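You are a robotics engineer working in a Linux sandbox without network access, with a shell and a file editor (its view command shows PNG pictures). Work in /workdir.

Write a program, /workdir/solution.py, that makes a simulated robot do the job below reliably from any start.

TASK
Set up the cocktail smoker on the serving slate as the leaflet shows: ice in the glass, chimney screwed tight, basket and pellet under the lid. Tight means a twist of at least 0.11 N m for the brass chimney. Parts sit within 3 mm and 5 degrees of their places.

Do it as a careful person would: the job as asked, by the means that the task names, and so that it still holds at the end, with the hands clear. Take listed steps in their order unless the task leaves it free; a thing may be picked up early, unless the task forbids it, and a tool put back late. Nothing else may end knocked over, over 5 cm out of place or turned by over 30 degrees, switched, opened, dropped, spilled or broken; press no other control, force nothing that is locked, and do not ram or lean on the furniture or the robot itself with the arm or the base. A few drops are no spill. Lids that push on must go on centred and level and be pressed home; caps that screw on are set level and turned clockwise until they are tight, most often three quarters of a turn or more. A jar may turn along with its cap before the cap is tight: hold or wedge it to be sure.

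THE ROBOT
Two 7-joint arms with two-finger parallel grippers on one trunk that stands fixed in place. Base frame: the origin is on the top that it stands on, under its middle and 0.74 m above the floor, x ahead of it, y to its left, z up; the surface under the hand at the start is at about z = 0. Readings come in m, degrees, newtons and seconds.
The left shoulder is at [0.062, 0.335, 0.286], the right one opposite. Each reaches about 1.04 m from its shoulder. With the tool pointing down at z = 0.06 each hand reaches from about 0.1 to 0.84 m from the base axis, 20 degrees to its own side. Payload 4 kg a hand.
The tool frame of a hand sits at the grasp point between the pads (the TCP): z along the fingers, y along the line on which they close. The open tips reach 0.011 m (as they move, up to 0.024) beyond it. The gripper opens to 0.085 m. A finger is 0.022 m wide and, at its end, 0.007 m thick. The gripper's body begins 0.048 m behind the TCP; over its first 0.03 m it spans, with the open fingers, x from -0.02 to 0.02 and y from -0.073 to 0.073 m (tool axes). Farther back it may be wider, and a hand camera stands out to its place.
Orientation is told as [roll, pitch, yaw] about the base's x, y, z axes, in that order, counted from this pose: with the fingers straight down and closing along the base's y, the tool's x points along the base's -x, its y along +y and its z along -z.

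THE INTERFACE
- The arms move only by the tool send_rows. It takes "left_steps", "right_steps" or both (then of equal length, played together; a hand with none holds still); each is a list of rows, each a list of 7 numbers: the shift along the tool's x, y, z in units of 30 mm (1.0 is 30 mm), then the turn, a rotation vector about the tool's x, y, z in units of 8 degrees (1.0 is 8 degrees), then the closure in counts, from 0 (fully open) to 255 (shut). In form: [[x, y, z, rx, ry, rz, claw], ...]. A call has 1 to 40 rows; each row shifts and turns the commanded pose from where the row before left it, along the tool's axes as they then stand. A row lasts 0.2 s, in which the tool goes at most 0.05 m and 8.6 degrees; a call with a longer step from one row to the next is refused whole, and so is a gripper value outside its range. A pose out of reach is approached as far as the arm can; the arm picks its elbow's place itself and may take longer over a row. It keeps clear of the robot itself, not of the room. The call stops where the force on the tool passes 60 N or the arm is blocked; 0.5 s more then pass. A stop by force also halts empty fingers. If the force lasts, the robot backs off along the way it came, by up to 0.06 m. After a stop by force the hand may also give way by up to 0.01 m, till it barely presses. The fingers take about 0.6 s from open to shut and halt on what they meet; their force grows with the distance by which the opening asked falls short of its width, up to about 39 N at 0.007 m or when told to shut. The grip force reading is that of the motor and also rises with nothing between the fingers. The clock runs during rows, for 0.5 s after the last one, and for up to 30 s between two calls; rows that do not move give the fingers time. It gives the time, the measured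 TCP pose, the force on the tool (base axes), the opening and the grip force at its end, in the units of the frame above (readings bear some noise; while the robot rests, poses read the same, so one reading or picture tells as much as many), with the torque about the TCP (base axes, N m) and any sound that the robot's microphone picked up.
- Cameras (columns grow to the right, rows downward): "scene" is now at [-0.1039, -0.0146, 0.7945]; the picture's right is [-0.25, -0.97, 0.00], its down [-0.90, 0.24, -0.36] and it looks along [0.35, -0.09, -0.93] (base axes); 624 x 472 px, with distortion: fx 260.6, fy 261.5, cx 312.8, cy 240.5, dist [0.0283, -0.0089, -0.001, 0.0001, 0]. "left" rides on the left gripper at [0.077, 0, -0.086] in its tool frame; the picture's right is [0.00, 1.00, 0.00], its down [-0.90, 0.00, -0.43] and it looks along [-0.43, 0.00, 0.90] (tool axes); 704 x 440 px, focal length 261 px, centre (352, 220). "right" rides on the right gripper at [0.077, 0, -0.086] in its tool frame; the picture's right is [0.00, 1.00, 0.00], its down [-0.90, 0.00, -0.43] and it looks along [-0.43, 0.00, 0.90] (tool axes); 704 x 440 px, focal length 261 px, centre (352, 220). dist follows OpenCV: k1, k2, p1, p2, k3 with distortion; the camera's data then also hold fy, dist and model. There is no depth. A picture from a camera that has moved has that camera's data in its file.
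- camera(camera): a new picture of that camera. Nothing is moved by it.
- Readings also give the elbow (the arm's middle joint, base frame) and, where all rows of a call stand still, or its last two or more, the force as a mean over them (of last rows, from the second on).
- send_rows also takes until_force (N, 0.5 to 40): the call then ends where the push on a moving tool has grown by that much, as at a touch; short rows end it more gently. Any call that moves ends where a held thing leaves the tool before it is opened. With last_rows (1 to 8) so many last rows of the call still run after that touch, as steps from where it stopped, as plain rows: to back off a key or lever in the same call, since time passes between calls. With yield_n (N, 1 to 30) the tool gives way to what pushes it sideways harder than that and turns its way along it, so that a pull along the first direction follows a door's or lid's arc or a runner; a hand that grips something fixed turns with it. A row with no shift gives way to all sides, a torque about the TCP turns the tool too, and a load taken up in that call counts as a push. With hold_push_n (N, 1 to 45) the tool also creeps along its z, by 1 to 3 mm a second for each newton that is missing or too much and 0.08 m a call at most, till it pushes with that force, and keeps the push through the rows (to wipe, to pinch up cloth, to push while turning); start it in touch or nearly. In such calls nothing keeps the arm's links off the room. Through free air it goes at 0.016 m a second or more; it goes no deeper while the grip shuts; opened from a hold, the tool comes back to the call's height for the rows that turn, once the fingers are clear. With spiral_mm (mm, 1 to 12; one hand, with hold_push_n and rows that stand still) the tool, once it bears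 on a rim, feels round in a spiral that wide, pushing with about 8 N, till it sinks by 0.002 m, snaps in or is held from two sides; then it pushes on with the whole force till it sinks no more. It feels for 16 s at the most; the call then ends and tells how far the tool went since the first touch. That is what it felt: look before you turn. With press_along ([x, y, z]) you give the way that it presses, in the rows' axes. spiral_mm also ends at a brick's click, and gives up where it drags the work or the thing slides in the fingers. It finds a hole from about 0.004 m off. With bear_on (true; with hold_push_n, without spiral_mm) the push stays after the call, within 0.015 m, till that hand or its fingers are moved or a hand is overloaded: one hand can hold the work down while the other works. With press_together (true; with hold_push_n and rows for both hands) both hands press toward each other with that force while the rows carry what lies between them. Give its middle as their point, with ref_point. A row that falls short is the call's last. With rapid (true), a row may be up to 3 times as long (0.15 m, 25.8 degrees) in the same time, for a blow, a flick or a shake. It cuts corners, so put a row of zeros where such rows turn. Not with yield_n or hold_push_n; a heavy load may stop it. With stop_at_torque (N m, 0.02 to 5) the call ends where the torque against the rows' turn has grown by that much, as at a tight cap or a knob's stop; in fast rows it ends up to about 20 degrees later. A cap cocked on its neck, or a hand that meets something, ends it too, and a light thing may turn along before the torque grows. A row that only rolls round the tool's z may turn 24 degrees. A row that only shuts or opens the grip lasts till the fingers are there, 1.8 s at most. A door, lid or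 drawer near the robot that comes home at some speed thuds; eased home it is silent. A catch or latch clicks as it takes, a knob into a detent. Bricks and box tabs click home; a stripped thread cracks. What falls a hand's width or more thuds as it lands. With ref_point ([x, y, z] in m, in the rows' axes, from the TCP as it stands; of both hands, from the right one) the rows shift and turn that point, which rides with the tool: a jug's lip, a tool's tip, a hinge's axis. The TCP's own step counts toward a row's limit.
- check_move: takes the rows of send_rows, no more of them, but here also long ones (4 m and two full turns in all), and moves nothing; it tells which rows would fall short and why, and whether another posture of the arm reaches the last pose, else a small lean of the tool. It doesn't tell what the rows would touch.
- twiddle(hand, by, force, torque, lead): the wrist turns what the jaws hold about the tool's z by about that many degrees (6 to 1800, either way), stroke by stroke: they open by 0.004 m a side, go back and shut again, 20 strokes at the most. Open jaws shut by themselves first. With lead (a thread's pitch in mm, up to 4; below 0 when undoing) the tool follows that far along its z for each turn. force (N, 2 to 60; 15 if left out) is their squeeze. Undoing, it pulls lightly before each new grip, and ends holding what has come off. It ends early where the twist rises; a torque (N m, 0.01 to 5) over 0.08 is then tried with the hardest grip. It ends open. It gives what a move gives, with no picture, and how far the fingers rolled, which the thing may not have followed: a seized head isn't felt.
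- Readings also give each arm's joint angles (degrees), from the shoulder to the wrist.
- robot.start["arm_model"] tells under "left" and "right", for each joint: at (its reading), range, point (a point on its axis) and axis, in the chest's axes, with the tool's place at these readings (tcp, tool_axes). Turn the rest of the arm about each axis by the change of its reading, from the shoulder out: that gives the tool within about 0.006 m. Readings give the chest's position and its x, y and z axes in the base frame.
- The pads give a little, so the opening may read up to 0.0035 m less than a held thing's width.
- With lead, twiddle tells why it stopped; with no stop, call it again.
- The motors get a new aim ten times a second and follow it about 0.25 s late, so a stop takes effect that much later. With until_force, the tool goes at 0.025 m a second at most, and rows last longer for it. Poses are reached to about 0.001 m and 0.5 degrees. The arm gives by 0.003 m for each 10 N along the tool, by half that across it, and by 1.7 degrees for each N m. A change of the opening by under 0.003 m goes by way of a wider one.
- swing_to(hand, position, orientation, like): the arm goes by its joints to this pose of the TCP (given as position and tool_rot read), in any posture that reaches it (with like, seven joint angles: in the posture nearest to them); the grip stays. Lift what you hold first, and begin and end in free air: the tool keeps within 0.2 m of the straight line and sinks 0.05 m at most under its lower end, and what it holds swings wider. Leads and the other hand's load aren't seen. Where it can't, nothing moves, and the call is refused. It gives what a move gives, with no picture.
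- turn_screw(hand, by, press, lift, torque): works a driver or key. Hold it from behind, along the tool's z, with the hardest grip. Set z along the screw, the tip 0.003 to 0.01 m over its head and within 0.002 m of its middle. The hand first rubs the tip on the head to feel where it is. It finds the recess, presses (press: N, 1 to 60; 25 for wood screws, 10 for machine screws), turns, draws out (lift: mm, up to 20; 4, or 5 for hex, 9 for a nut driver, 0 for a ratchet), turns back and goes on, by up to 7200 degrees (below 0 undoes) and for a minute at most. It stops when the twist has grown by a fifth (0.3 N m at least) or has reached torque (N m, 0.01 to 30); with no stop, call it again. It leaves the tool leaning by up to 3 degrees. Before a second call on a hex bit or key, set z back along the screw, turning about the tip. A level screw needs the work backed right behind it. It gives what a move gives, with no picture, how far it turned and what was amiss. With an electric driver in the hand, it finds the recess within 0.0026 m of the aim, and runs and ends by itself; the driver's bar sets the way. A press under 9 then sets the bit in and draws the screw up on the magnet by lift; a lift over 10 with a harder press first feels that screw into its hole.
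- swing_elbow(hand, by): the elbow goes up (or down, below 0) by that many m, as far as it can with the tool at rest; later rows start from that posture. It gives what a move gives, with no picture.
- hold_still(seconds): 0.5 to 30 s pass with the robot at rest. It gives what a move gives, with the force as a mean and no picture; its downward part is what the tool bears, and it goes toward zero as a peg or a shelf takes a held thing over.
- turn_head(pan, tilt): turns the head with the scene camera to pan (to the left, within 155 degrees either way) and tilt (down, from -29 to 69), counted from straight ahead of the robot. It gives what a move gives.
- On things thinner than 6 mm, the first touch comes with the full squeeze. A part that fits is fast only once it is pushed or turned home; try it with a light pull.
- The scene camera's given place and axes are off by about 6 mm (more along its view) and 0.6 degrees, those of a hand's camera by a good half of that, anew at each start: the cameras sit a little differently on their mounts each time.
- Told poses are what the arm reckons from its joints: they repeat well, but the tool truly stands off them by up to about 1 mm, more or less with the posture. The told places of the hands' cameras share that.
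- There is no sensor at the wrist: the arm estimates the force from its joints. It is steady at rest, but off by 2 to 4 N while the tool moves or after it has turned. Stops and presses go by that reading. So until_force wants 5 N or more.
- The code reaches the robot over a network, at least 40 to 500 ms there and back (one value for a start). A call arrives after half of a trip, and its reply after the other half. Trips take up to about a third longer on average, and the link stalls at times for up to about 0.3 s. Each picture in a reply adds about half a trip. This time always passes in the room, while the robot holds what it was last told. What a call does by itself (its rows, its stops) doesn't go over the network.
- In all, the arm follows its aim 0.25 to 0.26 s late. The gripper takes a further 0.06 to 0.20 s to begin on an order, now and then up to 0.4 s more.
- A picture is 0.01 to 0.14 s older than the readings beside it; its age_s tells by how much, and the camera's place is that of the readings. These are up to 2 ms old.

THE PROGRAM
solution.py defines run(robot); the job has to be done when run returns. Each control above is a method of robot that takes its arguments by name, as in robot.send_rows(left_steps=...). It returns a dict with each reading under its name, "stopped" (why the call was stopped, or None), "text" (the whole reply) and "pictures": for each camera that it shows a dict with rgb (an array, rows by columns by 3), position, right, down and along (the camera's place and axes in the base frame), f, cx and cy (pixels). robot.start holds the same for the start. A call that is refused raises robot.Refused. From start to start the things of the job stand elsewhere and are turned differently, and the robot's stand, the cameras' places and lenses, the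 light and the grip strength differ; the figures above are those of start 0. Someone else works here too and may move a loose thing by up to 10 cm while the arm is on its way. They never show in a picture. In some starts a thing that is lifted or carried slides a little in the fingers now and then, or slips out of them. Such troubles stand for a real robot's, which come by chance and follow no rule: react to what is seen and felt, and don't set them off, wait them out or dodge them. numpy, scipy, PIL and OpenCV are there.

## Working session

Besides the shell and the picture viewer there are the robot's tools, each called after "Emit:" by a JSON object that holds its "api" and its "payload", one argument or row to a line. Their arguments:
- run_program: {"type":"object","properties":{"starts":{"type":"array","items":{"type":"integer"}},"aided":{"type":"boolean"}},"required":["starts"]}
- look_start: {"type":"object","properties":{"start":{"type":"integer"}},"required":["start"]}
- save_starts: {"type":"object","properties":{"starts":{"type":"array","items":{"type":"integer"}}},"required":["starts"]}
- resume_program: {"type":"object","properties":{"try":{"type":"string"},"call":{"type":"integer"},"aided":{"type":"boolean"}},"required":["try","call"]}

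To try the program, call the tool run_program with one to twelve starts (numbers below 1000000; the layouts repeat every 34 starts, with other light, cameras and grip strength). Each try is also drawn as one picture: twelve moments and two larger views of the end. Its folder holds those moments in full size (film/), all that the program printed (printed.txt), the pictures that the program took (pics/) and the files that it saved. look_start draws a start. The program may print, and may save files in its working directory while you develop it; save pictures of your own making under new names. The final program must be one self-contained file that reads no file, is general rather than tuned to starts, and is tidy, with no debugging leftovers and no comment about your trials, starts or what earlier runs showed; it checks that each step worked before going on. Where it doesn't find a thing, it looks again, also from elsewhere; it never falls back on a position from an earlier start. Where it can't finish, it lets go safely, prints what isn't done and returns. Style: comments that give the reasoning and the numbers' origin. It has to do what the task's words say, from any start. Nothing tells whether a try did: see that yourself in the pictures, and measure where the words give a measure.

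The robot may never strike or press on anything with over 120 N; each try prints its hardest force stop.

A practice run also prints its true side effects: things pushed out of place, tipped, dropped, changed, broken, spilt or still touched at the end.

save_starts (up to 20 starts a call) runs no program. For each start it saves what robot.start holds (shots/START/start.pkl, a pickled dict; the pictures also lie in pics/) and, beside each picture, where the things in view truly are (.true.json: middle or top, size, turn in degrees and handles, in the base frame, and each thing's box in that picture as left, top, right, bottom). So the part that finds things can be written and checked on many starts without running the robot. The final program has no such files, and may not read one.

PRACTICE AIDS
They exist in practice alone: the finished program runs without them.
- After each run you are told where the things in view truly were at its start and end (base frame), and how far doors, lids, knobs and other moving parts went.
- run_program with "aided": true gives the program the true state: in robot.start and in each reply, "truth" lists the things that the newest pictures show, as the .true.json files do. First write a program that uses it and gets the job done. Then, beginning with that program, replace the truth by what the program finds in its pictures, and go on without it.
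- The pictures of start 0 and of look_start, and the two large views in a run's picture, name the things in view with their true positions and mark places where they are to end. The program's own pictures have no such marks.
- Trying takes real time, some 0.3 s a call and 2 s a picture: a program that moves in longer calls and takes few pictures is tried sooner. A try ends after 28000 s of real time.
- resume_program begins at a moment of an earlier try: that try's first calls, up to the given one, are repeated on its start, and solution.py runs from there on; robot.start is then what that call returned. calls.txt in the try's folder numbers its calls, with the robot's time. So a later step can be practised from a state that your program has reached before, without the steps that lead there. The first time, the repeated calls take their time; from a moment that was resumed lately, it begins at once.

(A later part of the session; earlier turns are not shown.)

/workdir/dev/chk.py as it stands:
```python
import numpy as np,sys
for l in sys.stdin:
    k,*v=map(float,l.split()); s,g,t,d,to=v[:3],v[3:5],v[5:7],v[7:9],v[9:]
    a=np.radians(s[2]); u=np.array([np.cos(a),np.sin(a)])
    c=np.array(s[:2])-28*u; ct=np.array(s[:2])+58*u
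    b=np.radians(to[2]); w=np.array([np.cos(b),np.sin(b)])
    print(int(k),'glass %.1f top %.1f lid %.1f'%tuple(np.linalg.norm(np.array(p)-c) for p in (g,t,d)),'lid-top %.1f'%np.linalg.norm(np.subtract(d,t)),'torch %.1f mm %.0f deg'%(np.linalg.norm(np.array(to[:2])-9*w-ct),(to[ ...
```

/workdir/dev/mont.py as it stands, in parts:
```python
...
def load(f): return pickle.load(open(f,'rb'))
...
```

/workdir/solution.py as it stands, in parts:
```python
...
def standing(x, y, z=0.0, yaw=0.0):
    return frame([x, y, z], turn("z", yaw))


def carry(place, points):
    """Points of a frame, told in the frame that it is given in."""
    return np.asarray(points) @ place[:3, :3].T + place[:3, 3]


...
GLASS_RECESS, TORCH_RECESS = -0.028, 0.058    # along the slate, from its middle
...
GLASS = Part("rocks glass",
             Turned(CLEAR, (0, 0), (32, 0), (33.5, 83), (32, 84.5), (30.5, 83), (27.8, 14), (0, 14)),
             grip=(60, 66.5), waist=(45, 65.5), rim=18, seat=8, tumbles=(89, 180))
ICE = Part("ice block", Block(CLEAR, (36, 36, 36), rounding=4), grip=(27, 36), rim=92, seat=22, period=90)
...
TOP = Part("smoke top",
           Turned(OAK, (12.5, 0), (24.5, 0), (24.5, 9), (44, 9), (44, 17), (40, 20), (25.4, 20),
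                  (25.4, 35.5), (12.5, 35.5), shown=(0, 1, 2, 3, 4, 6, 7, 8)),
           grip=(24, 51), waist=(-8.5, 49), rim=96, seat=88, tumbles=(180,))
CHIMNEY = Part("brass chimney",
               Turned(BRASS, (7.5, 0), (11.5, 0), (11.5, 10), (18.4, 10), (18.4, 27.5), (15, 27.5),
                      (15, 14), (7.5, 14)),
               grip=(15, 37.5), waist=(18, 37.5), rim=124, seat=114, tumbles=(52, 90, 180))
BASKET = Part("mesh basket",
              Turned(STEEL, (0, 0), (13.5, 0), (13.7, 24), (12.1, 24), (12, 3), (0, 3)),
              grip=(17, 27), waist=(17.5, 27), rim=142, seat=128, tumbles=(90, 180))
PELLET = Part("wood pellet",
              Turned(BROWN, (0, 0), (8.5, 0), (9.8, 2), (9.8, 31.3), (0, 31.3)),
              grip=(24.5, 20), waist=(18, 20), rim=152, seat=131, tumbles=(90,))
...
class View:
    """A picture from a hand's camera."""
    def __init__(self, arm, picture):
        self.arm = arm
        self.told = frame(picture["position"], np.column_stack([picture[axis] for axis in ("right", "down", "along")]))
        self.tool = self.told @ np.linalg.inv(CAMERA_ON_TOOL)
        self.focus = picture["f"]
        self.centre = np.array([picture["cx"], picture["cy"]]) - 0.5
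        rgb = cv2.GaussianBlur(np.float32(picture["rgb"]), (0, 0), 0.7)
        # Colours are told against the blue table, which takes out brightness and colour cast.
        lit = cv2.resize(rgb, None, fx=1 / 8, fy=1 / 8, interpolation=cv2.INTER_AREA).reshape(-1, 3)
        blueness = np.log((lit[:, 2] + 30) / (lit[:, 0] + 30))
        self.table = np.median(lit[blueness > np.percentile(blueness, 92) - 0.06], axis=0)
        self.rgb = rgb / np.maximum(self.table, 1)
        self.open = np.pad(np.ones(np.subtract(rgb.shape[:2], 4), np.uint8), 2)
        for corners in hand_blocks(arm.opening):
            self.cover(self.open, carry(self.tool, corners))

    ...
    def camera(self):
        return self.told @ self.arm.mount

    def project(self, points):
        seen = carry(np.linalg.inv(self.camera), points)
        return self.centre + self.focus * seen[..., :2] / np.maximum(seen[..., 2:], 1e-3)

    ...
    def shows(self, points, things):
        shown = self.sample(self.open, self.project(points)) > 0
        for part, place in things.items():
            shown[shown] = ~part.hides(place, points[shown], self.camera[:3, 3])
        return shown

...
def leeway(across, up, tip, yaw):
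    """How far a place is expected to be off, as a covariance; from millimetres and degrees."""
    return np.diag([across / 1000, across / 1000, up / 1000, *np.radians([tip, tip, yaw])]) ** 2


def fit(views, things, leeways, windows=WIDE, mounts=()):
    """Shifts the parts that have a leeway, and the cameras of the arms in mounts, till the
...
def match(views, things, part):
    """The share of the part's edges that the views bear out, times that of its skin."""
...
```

Emit:
{"api": "run_program", "payload": {
  "starts": [30036,30037,30038,30039,30040,30041,30042,30043,30044,30045]
}}

```text
start 30036: the program ran to its end; ended at 895 s after 526 calls; force stops 0; side effects: none; picture: runs/055_start30036/film.png
truly, at the start (base frame, m): serving slate middle [0.295, -0.056, 0.009], turned -95.0 degrees; rocks glass middle [0.158, 0.053, 0.042], turned 57.0 degrees; ice block middle [0.247, 0.086, 0.018], turned -92.0 degrees; rim seal middle [0.226, -0.228, 0.006], turned 147.0 degrees; smoke top middle [0.425, 0.045, 0.018], turned -90.0 degrees; mesh basket middle [0.38, -0.26, 0.012], turned -3.0 degrees; wood pellet middle [0.198, -0.066, 0.016], turned 79.0 degrees; snuffer lid middle [0.425, -0.159, 0.035], turned -101.0 degrees; bar torch middle [0.333, -0.32, 0.054], turned -152.0 degrees; brass chimney middle [0.133, -0.078, 0.014], turned 165.0 degrees; smoker leaflet middle [0.579, -0.075, 0.133], turned -90.0 degrees; ice dish middle [0.33, 0.105, 0.005], turned -90.0 degrees; thumb nut middle [0.34, 0.215, 0.01], turned -90.0 degrees; button plate middle [0.425, 0.28, 0.014], turned -90.0 degrees; thumb nut middle [0.285, 0.215, 0.01], turned -90.0 degrees; plate rest middle [0.425, 0.28, 0.006], turned -90.0 degrees
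truly, at the end (base frame, m): serving slate middle [0.296, -0.056, 0.009], turned -96.0 degrees; rocks glass middle [0.3, -0.029, 0.05], turned 28.0 degrees; smoke top middle [0.299, -0.029, 0.106], turned -24.0 degrees; snuffer lid middle [0.299, -0.028, 0.159], turned -85.0 degrees; bar torch middle [0.298, -0.115, 0.062], turned -5.0 degrees; valve holder middle [0.32, 0.645, 0.009], turned -90.0 degrees
The smoker is set up; its chimney took a twist of 0.20 N m.

start 30037: the program ran to its end; ended at 1144 s after 540 calls; force stops 0; side effects: none; picture: runs/055_start30037/film.png
truly, at the start (base frame, m): serving slate middle [0.307, -0.089, 0.009], turned -92.0 degrees; rocks glass middle [0.147, -0.097, 0.042], turned 106.0 degrees; ice block middle [0.399, -0.025, 0.018], turned 75.0 degrees; rim seal middle [0.094, -0.223, 0.006], turned 21.0 degrees; smoke top middle [0.185, 0.151, 0.018], turned -142.0 degrees; mesh basket middle [0.268, -0.24, 0.012], turned 148.0 degrees; wood pellet middle [0.225, -0.148, 0.016], turned -102.0 degrees; snuffer lid middle [0.193, -0.302, 0.035], turned 105.0 degrees; bar torch middle [0.102, 0.021, 0.054], turned 119.0 degrees; brass chimney middle [0.2, -0.001, 0.014], turned -111.0 degrees; thumb nut middle [0.34, 0.215, 0.01], turned -90.0 degrees; button plate middle [0.425, 0.28, 0.014], turned -90.0 degrees; ice dish middle [0.33, 0.105, 0.005], turned -90.0 degrees; plate rest middle [0.425, 0.28, 0.006], turned -90.0 degrees; smoker leaflet middle [0.562, -0.054, 0.133], turned -88.0 degrees; thumb nut middle [0.285, 0.215, 0.01], turned -90.0 degrees
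truly, at the end (base frame, m): serving slate middle [0.308, -0.089, 0.009], turned -92.0 degrees; rocks glass middle [0.308, -0.059, 0.05], turned 117.0 degrees; smoke top middle [0.309, -0.06, 0.106], turned 176.0 degrees; snuffer lid middle [0.31, -0.06, 0.159], turned 69.0 degrees; bar torch middle [0.315, -0.148, 0.062], turned -1.0 degrees; valve holder middle [0.32, 0.645, 0.009], turned -90.0 degrees
The smoker is set up; its chimney took a twist of 0.31 N m.

start 30038: the program ran to its end; ended at 1363 s after 684 calls; force stops 0; side effects: none; picture: runs/055_start30038/film.png
truly, at the start (base frame, m): serving slate middle [0.283, -0.149, 0.009], turned -94.0 degrees; rocks glass middle [0.18, 0.103, 0.042], turned -89.0 degrees; ice block middle [0.421, -0.09, 0.018], turned -151.0 degrees; rim seal middle [0.143, -0.012, 0.006], turned -122.0 degrees; smoke top middle [0.425, 0.045, 0.018], turned -90.0 degrees; mesh basket middle [0.156, -0.306, 0.012], turned 43.0 degrees; wood pellet middle [0.389, -0.243, 0.016], turned 0.0 degrees; snuffer lid middle [0.151, -0.211, 0.035], turned -97.0 degrees; bar torch middle [0.431, -0.317, 0.054], turned 94.0 degrees; brass chimney middle [0.116, -0.143, 0.014], turned -90.0 degrees; smoker leaflet middle [0.579, -0.075, 0.133], turned -90.0 degrees; ice dish middle [0.33, 0.105, 0.005], turned -90.0 degrees; thumb nut middle [0.34, 0.215, 0.01], turned -90.0 degrees; button plate middle [0.425, 0.28, 0.014], turned -90.0 degrees; plate rest middle [0.425, 0.28, 0.006], turned -90.0 degrees; thumb nut middle [0.285, 0.215, 0.01], turned -90.0 degrees
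truly, at the end (base frame, m): serving slate middle [0.284, -0.15, 0.009], turned -94.0 degrees; rocks glass middle [0.287, -0.121, 0.05], turned -137.0 degrees; smoke top middle [0.286, -0.122, 0.106], turned 105.0 degrees; snuffer lid middle [0.286, -0.123, 0.159], turned 167.0 degrees; bar torch middle [0.288, -0.207, 0.062], turned -3.0 degrees; valve holder middle [0.32, 0.645, 0.009], turned -90.0 degrees
brass chimney: the snuffer lid is not where it was; looking again
The smoker is set up; its chimney took a twist of 0.18 N m.

start 30039: the program ran to its end; ended at 1066 s after 616 calls; force stops 0; side effects: none; picture: runs/055_start30039/film.png
truly, at the start (base frame, m): serving slate middle [0.284, -0.203, 0.009], turned -99.0 degrees; rocks glass middle [0.147, 0.106, 0.042], turned -180.0 degrees; ice block middle [0.394, -0.32, 0.018], turned 129.0 degrees; rim seal middle [0.13, -0.047, 0.006], turned 106.0 degrees; smoke top middle [0.425, -0.055, 0.018], turned -90.0 degrees; mesh basket middle [0.126, -0.149, 0.012], turned -42.0 degrees; wood pellet middle [0.266, -0.036, 0.016], turned -150.0 degrees; snuffer lid middle [0.417, -0.167, 0.035], turned 115.0 degrees; bar torch middle [0.422, -0.403, 0.054], turned -10.0 degrees; brass chimney middle [0.27, -0.399, 0.014], turned 42.0 degrees; smoker leaflet middle [0.579, -0.175, 0.133], turned -90.0 degrees; ice dish middle [0.33, 0.005, 0.005], turned -90.0 degrees; button plate middle [0.425, 0.18, 0.014], turned -90.0 degrees; plate rest middle [0.425, 0.18, 0.006], turned -90.0 degrees; thumb nut middle [0.34, 0.115, 0.01], turned -90.0 degrees; thumb nut middle [0.285, 0.115, 0.01], turned -90.0 degrees
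truly, at the end (base frame, m): serving slate middle [0.285, -0.203, 0.009], turned -99.0 degrees; rocks glass middle [0.291, -0.175, 0.05], turned 114.0 degrees; smoke top middle [0.289, -0.176, 0.106], turned -30.0 degrees; snuffer lid middle [0.289, -0.176, 0.159], turned 117.0 degrees; bar torch middle [0.283, -0.262, 0.062], turned -9.0 degrees
smoke top: stopped in row 14 (left hand): the held thing left the tool; the commanded pose is now the measured one; looking again
The smoker is set up; its chimney took a twist of 0.18 N m.

start 30040: the program ran to its end; ended at 1252 s after 593 calls; force stops 0; side effects: none; picture: runs/055_start30040/film.png
truly, at the start (base frame, m): serving slate middle [0.404, -0.315, 0.009], turned 72.0 degrees; rocks glass middle [0.196, -0.012, 0.042], turned -79.0 degrees; ice block middle [0.202, 0.091, 0.018], turned -134.0 degrees; rim seal middle [0.26, -0.109, 0.006], turned -99.0 degrees; smoke top middle [0.436, -0.112, 0.018], turned -74.0 degrees; mesh basket middle [0.214, -0.318, 0.012], turned -65.0 degrees; wood pellet middle [0.291, -0.247, 0.016], turned -114.0 degrees; snuffer lid middle [0.162, -0.112, 0.035], turned 148.0 degrees; bar torch middle [0.342, -0.12, 0.054], turned 75.0 degrees; brass chimney middle [0.176, -0.252, 0.014], turned -146.0 degrees; ice dish middle [0.38, 0.005, 0.005], turned -90.0 degrees; thumb nut middle [0.39, 0.115, 0.01], turned -90.0 degrees; thumb nut middle [0.335, 0.115, 0.01], turned -90.0 degrees; yellow button middle [0.273, 0.153, 0.007], turned -90.0 degrees; button plate middle [0.475, 0.18, 0.014], turned -90.0 degrees; plate rest middle [0.475, 0.18, 0.006], turned -90.0 degrees
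truly, at the end (base frame, m): serving slate middle [0.405, -0.315, 0.009], turned 72.0 degrees; rocks glass middle [0.397, -0.34, 0.05], turned -146.0 degrees; smoke top middle [0.397, -0.341, 0.106], turned -154.0 degrees; snuffer lid middle [0.397, -0.341, 0.159], turned 93.0 degrees; bar torch middle [0.415, -0.256, 0.062], turned 162.0 degrees
The smoker is set up; its chimney took a twist of 0.25 N m.

start 30041: the program ran to its end; ended at 1035 s after 555 calls; force stops 0; side effects: none; picture: runs/055_start30041/film.png
truly, at the start (base frame, m): serving slate middle [0.355, -0.162, 0.009], turned -84.0 degrees; rocks glass middle [0.226, -0.267, 0.042], turned -27.0 degrees; ice block middle [0.303, -0.027, 0.018], turned -24.0 degrees; rim seal middle [0.133, -0.032, 0.006], turned -80.0 degrees; smoke top middle [0.475, -0.005, 0.018], turned -90.0 degrees; mesh basket middle [0.313, -0.291, 0.012], turned 158.0 degrees; wood pellet middle [0.366, -0.292, 0.016], turned 119.0 degrees; snuffer lid middle [0.214, -0.151, 0.035], turned -10.0 degrees; bar torch middle [0.43, -0.312, 0.054], turned 32.0 degrees; brass chimney middle [0.262, -0.384, 0.014], turned 24.0 degrees; smoker leaflet middle [0.629, -0.125, 0.133], turned -90.0 degrees; ice dish middle [0.38, 0.055, 0.005], turned -90.0 degrees; button plate middle [0.475, 0.23, 0.014], turned -90.0 degrees; thumb nut middle [0.39, 0.165, 0.01], turned -90.0 degrees; plate rest middle [0.475, 0.23, 0.006], turned -90.0 degrees; thumb nut middle [0.335, 0.165, 0.01], turned -90.0 degrees
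truly, at the end (base frame, m): serving slate middle [0.356, -0.162, 0.009], turned -84.0 degrees; rocks glass middle [0.354, -0.134, 0.05], turned -4.0 degrees; smoke top middle [0.353, -0.133, 0.106], turned 5.0 degrees; snuffer lid middle [0.354, -0.134, 0.159], turned -3.0 degrees; bar torch middle [0.37, -0.219, 0.062], turned 6.0 degrees
rocks glass: the rocks glass is not where it was; looking again
The smoker is set up; its chimney took a twist of 0.17 N m.

start 30042: the program ran to its end; ended at 924 s after 543 calls; force stops 0; side effects: none; picture: runs/055_start30042/film.png
truly, at the start (base frame, m): serving slate middle [0.31, -0.075, 0.009], turned -90.0 degrees; rocks glass middle [0.179, 0.11, 0.042], turned 99.0 degrees; ice block middle [0.367, 0.148, 0.018], turned 130.0 degrees; rim seal middle [0.179, -0.116, 0.006], turned -112.0 degrees; smoke top middle [0.425, 0.045, 0.018], turned -90.0 degrees; mesh basket middle [0.2, -0.314, 0.012], turned 30.0 degrees; wood pellet middle [0.282, -0.262, 0.016], turned 76.0 degrees; snuffer lid middle [0.425, -0.075, 0.035], turned -154.0 degrees; bar torch middle [0.08, -0.074, 0.054], turned -173.0 degrees; brass chimney middle [0.384, -0.255, 0.014], turned 75.0 degrees; smoker leaflet middle [0.579, -0.075, 0.133], turned -90.0 degrees; ice dish middle [0.33, 0.105, 0.005], turned -90.0 degrees; thumb nut middle [0.34, 0.215, 0.01], turned -90.0 degrees; button plate middle [0.425, 0.28, 0.014], turned -90.0 degrees; plate rest middle [0.425, 0.28, 0.006], turned -90.0 degrees; thumb nut middle [0.285, 0.215, 0.01], turned -90.0 degrees
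truly, at the end (base frame, m): serving slate middle [0.31, -0.075, 0.009], turned -90.0 degrees; rocks glass middle [0.311, -0.048, 0.05], turned 73.0 degrees; smoke top middle [0.31, -0.047, 0.106], turned -27.0 degrees; snuffer lid middle [0.31, -0.048, 0.159], turned -129.0 degrees; bar torch middle [0.318, -0.133, 0.062], turned -1.0 degrees; valve holder middle [0.32, 0.645, 0.009], turned -90.0 degrees
The smoker is set up; its chimney took a twist of 0.24 N m.

start 30043: the program ran to its end; ended at 882 s after 519 calls; force stops 0; side effects: none; picture: runs/055_start30043/film.png
truly, at the start (base frame, m): serving slate middle [0.315, -0.112, 0.009], turned -89.0 degrees; rocks glass middle [0.135, 0.04, 0.042], turned 110.0 degrees; ice block middle [0.462, 0.025, 0.018], turned 175.0 degrees; rim seal middle [0.136, -0.107, 0.006], turned 27.0 degrees; smoke top middle [0.447, -0.063, 0.018], turned -88.0 degrees; mesh basket middle [0.359, -0.417, 0.012], turned 108.0 degrees; wood pellet middle [0.342, -0.311, 0.016], turned 101.0 degrees; snuffer lid middle [0.16, -0.284, 0.035], turned -34.0 degrees; bar torch middle [0.452, -0.337, 0.054], turned -66.0 degrees; brass chimney middle [0.426, -0.232, 0.014], turned -57.0 degrees; ice dish middle [0.38, 0.055, 0.005], turned -90.0 degrees; thumb nut middle [0.39, 0.165, 0.01], turned -90.0 degrees; thumb nut middle [0.335, 0.165, 0.01], turned -90.0 degrees; yellow button middle [0.273, 0.203, 0.007], turned -90.0 degrees; button plate middle [0.475, 0.23, 0.014], turned -90.0 degrees; plate rest middle [0.475, 0.23, 0.006], turned -90.0 degrees
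truly, at the end (base frame, m): serving slate middle [0.315, -0.112, 0.009], turned -89.0 degrees; rocks glass middle [0.316, -0.085, 0.05], turned 90.0 degrees; smoke top middle [0.315, -0.085, 0.106], turned -124.0 degrees; snuffer lid middle [0.316, -0.084, 0.159], turned -131.0 degrees; bar torch middle [0.325, -0.17, 0.062], turned 0.0 degrees
The smoker is set up; its chimney took a twist of 0.23 N m.

start 30044: the program ran to its end; ended at 1294 s after 708 calls; force stops 0; side effects: none; picture: runs/055_start30044/film.png
truly, at the start (base frame, m): serving slate middle [0.28, -0.114, 0.009], turned -84.0 degrees; rocks glass middle [0.153, 0.07, 0.042], turned -36.0 degrees; ice block middle [0.405, 0.126, 0.018], turned -177.0 degrees; rim seal middle [0.128, -0.04, 0.006], turned -103.0 degrees; smoke top middle [0.417, -0.019, 0.018], turned -96.0 degrees; mesh basket middle [0.252, 0.034, 0.012], turned -73.0 degrees; wood pellet middle [0.083, -0.143, 0.016], turned 87.0 degrees; snuffer lid middle [0.4, -0.191, 0.035], turned -68.0 degrees; bar torch middle [0.29, -0.261, 0.054], turned 47.0 degrees; brass chimney middle [0.226, -0.341, 0.014], turned -143.0 degrees; smoker leaflet middle [0.579, -0.075, 0.133], turned -90.0 degrees; ice dish middle [0.33, 0.105, 0.005], turned -90.0 degrees; thumb nut middle [0.34, 0.215, 0.01], turned -90.0 degrees; button plate middle [0.425, 0.28, 0.014], turned -90.0 degrees; plate rest middle [0.425, 0.28, 0.006], turned -90.0 degrees; thumb nut middle [0.285, 0.215, 0.01], turned -90.0 degrees
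truly, at the end (base frame, m): serving slate middle [0.28, -0.114, 0.009], turned -84.0 degrees; rocks glass middle [0.279, -0.087, 0.05], turned -67.0 degrees; smoke top middle [0.278, -0.087, 0.106], turned 111.0 degrees; snuffer lid middle [0.278, -0.087, 0.159], turned -76.0 degrees; bar torch middle [0.294, -0.171, 0.062], turned 7.0 degrees; valve holder middle [0.32, 0.645, 0.009], turned -90.0 degrees
smoke top: stopped in row 3 (left hand): the held thing left the tool; the commanded pose is now the measured one; looking again
bar torch: the bar torch is not held as it should be; looking again
The smoker is set up; its chimney took a twist of 0.22 N m.

start 30045: the program ran to its end; ended at 962 s after 552 calls; force stops 0; side effects: none; picture: runs/055_start30045/film.png
truly, at the start (base frame, m): serving slate middle [0.28, -0.162, 0.009], turned -91.0 degrees; rocks glass middle [0.159, -0.003, 0.042], turned -167.0 degrees; ice block middle [0.425, -0.369, 0.018], turned 164.0 degrees; rim seal middle [0.108, -0.11, 0.006], turned 85.0 degrees; smoke top middle [0.425, -0.055, 0.018], turned -90.0 degrees; mesh basket middle [0.138, -0.233, 0.012], turned 124.0 degrees; wood pellet middle [0.238, -0.014, 0.016], turned -35.0 degrees; snuffer lid middle [0.236, -0.385, 0.035], turned 127.0 degrees; bar torch middle [0.309, -0.349, 0.054], turned 99.0 degrees; brass chimney middle [0.406, -0.18, 0.014], turned -180.0 degrees; ice dish middle [0.33, 0.005, 0.005], turned -90.0 degrees; thumb nut middle [0.34, 0.115, 0.01], turned -90.0 degrees; smoker leaflet middle [0.579, -0.175, 0.133], turned -90.0 degrees; thumb nut middle [0.285, 0.115, 0.01], turned -90.0 degrees; button plate middle [0.425, 0.18, 0.014], turned -90.0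 degrees; plate rest middle [0.425, 0.18, 0.006], turned -90.0 degrees
truly, at the end (base frame, m): serving slate middle [0.281, -0.163, 0.009], turned -91.0 degrees; rocks glass middle [0.282, -0.135, 0.05], turned -176.0 degrees; smoke top middle [0.281, -0.135, 0.106], turned -26.0 degrees; snuffer lid middle [0.28, -0.134, 0.159], turned 130.0 degrees; bar torch middle [0.289, -0.22, 0.062], turned 0.0 degrees
The smoker is set up; its chimney took a twist of 0.16 N m.
```

```bash
cd /workdir; python dev/chk.py <<'E'
30036 296 -56 -96 300 -29 299 -29 299 -28 298 -115 -5
30037 308 -89 -92 308 -59 309 -60 310 -60 315 -148 -1
30038 284 -150 -94 287 -121 286 -122 286 -123 288 -207 -3
30039 285 -203 -99 291 -175 289 -176 289 -176 283 -262 -9
30040 405 -315 72 397 -340 397 -341 397 -341 415 -256 162
30041 356 -162 -84 354 -134 353 -133 354 -134 370 -219 6
30042 310 -75 -90 311 -48 310 -47 310 -48 318 -133 -1
30043 315 -112 -89 316 -85 315 -85 316 -84 325 -170 0
30044 280 -114 -84 279 -87 278 -87 278 -87 294 -171 7
30045 281 -163 -91 282 -135 281 -135 280 -134 289 -220 0
E
cat runs/055_start30045/printed.txt; ls runs/055_start30045/pics | tail -32 | grep png | tr '\n' ' '
```

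```text
30036 glass 1.4 top 0.8 lid 0.2 lid-top 1.0 torch 1.0 mm 1 deg
30037 glass 2.2 top 1.0 lid 1.4 lid-top 1.0 torch 0.9 mm 1 deg
30038 glass 1.5 top 0.1 lid 0.9 lid-top 1.0 torch 1.6 mm 1 deg
30039 glass 1.7 top 0.8 lid 0.8 lid-top 0.0 torch 1.8 mm 0 deg
30040 glass 1.8 top 0.9 lid 0.9 lid-top 0.0 torch 1.2 mm 0 deg
30041 glass 0.9 top 1.2 lid 0.9 lid-top 1.4 torch 1.0 mm 0 deg
30042 glass 1.4 top 0.0 lid 1.0 lid-top 1.0 torch 1.0 mm -1 deg
30043 glass 1.8 top 1.1 lid 1.5 lid-top 1.4 torch 0.0 mm -1 deg
30044 glass 2.1 top 1.3 lid 1.3 lid-top 0.0 torch 1.1 mm 1 deg
30045 glass 0.5 top 0.5 lid 1.8 lid-top 1.4 torch 1.0 mm 1 deg
The smoker is set up; its chimney took a twist of 0.16 N m.
511_left.png 515_left.png 520_left.png 523_left.png 528_left.png 531_left.png 543_left.png 547_left.png 557_left.png 561_left.png 570_left.png 573_left.png 577_left.png 581_left.png 593_left.png 597_left.png 
```

View /workdir/runs/055_start30044/film.png

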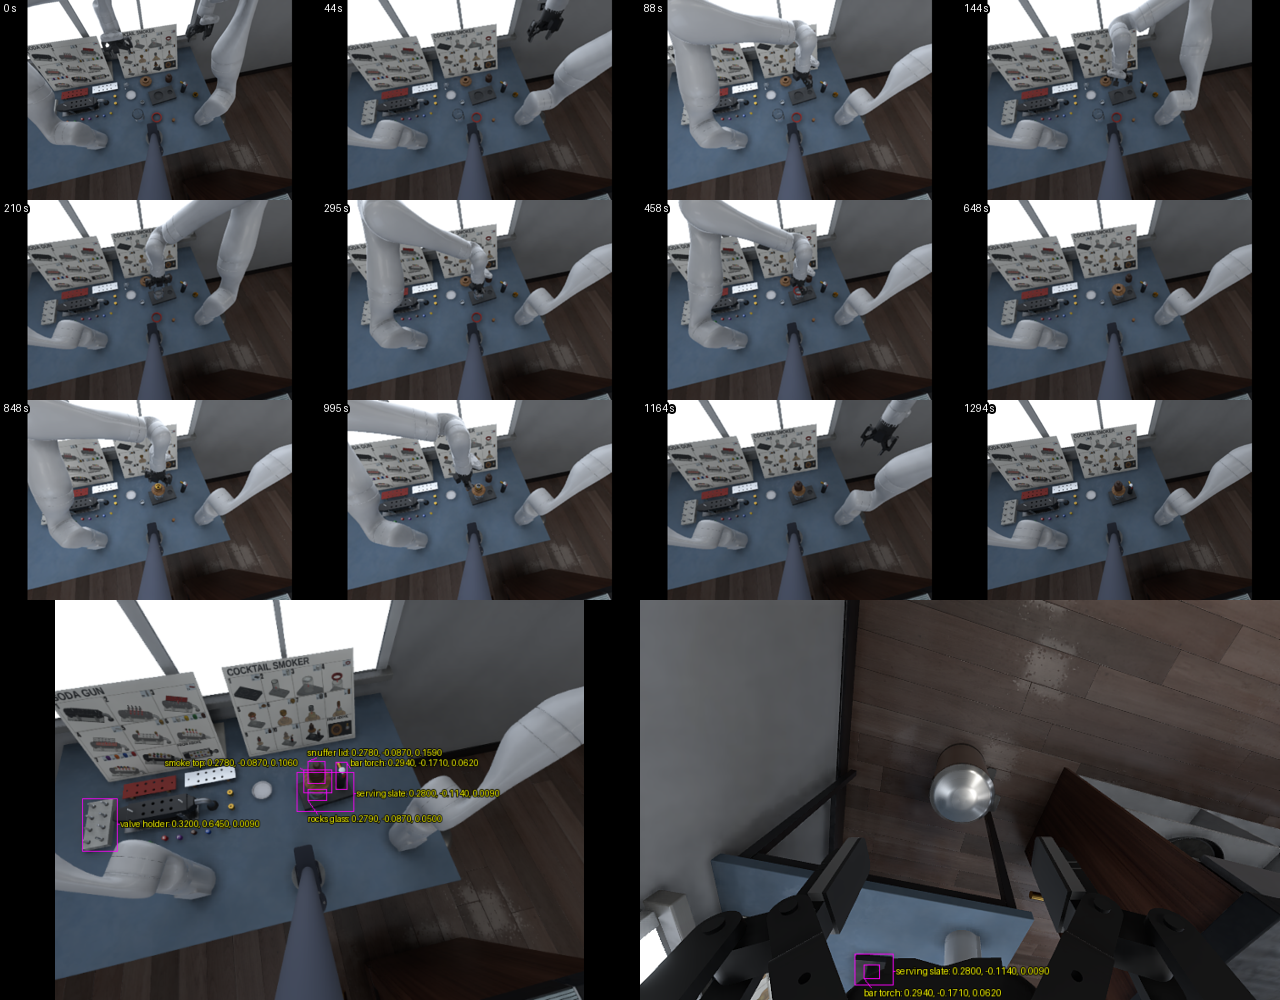

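```bash
cd /workdir; export OMP_NUM_THREADS=1; cat > dev/inner.py <<'E'
# montage of the last plain view of ice and of pellet/basket/chimney for unaided runs
import sys,glob,json; sys.path.insert(0,'/workdir')
from solution import *
from PIL import Image
class A: mount=np.eye(4); opening=.085
rows=[[],[]]
for l in sys.stdin:
    k,x,y,a=l.split(); sl=standing(float(x)/1e3,float(y)/1e3,0,float(a)); c=carry(sl,[GLASS_RECESS,0,0])
    f=sorted(glob.glob('runs/*_start'+k))[-1]; vs=[]
    for p in sorted(glob.glob(f+'/pics/*_[lr]*.png'),key=lambda p:int(p.split('/')[-1].split('_')[0])):
        d=json.load(open(p[:-4]+'.json'))
        if np.linalg.norm(np.array(d['position'])-c-[0,0,.1])<.3: d['rgb']=np.array(Image.open(p).convert('RGB')); v=View(A,d); v.raw=d['rgb']; vs.append(v)
    for row,part,under,r in ((rows[0],ICE,(GLASS,),.05),(rows[1],PELLET,(TOP,CHIMNEY,BASKET),.045)):
        at={p:standing(c[0],c[1],p.seat,float(a)) for p in (*under,part)}; sc=[]
        for v in vs:
            ok=v.shows(carry(at[part],part.points),{}).mean()>.95 and (part is not ICE or np.hypot(*(v.camera[:2,3]-c[:2]))<.03+.3*v.camera[2,3])
            t=fit([v],at,dict.fromkeys(at,leeway(3,.5,.1,3))) if ok else None
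            sc.append(min(match([v],t,p) for p in at) if ok else 0)
        v=vs[np.flatnonzero(np.array(sc)>.85*max(sc))[-1]]; m=carry(at[part],part.middle); u=v.project(m); h=261*r/np.linalg.norm(m-v.camera[:3,3])
        im=cv2.resize(cv2.getRectSubPix(v.raw,(int(2*h),)*2,tuple(u)),(250,250),interpolation=cv2.INTER_CUBIC); im=np.uint8(np.clip(im*(110/im.mean()),0,255))
        row.append(cv2.putText(im,k,(3,16),0,.55,(255,255,0),1))
Image.fromarray(np.vstack([np.hstack(r[i:i+5]) for r in rows for i in range(0,len(r),5)])).save('/tmp/inner.png')
E
time python dev/inner.py <<'E'
30036 296 -56 -96
30037 308 -89 -92
30038 284 -150 -94
30039 285 -203 -99
30040 405 -315 72
30041 356 -162 -84
30042 310 -75 -90
30043 315 -112 -89
30044 280 -114 -84
30045 281 -163 -91
E
```

```text
real	0m40.295s
user	0m38.130s
sys	0m0.518s
```

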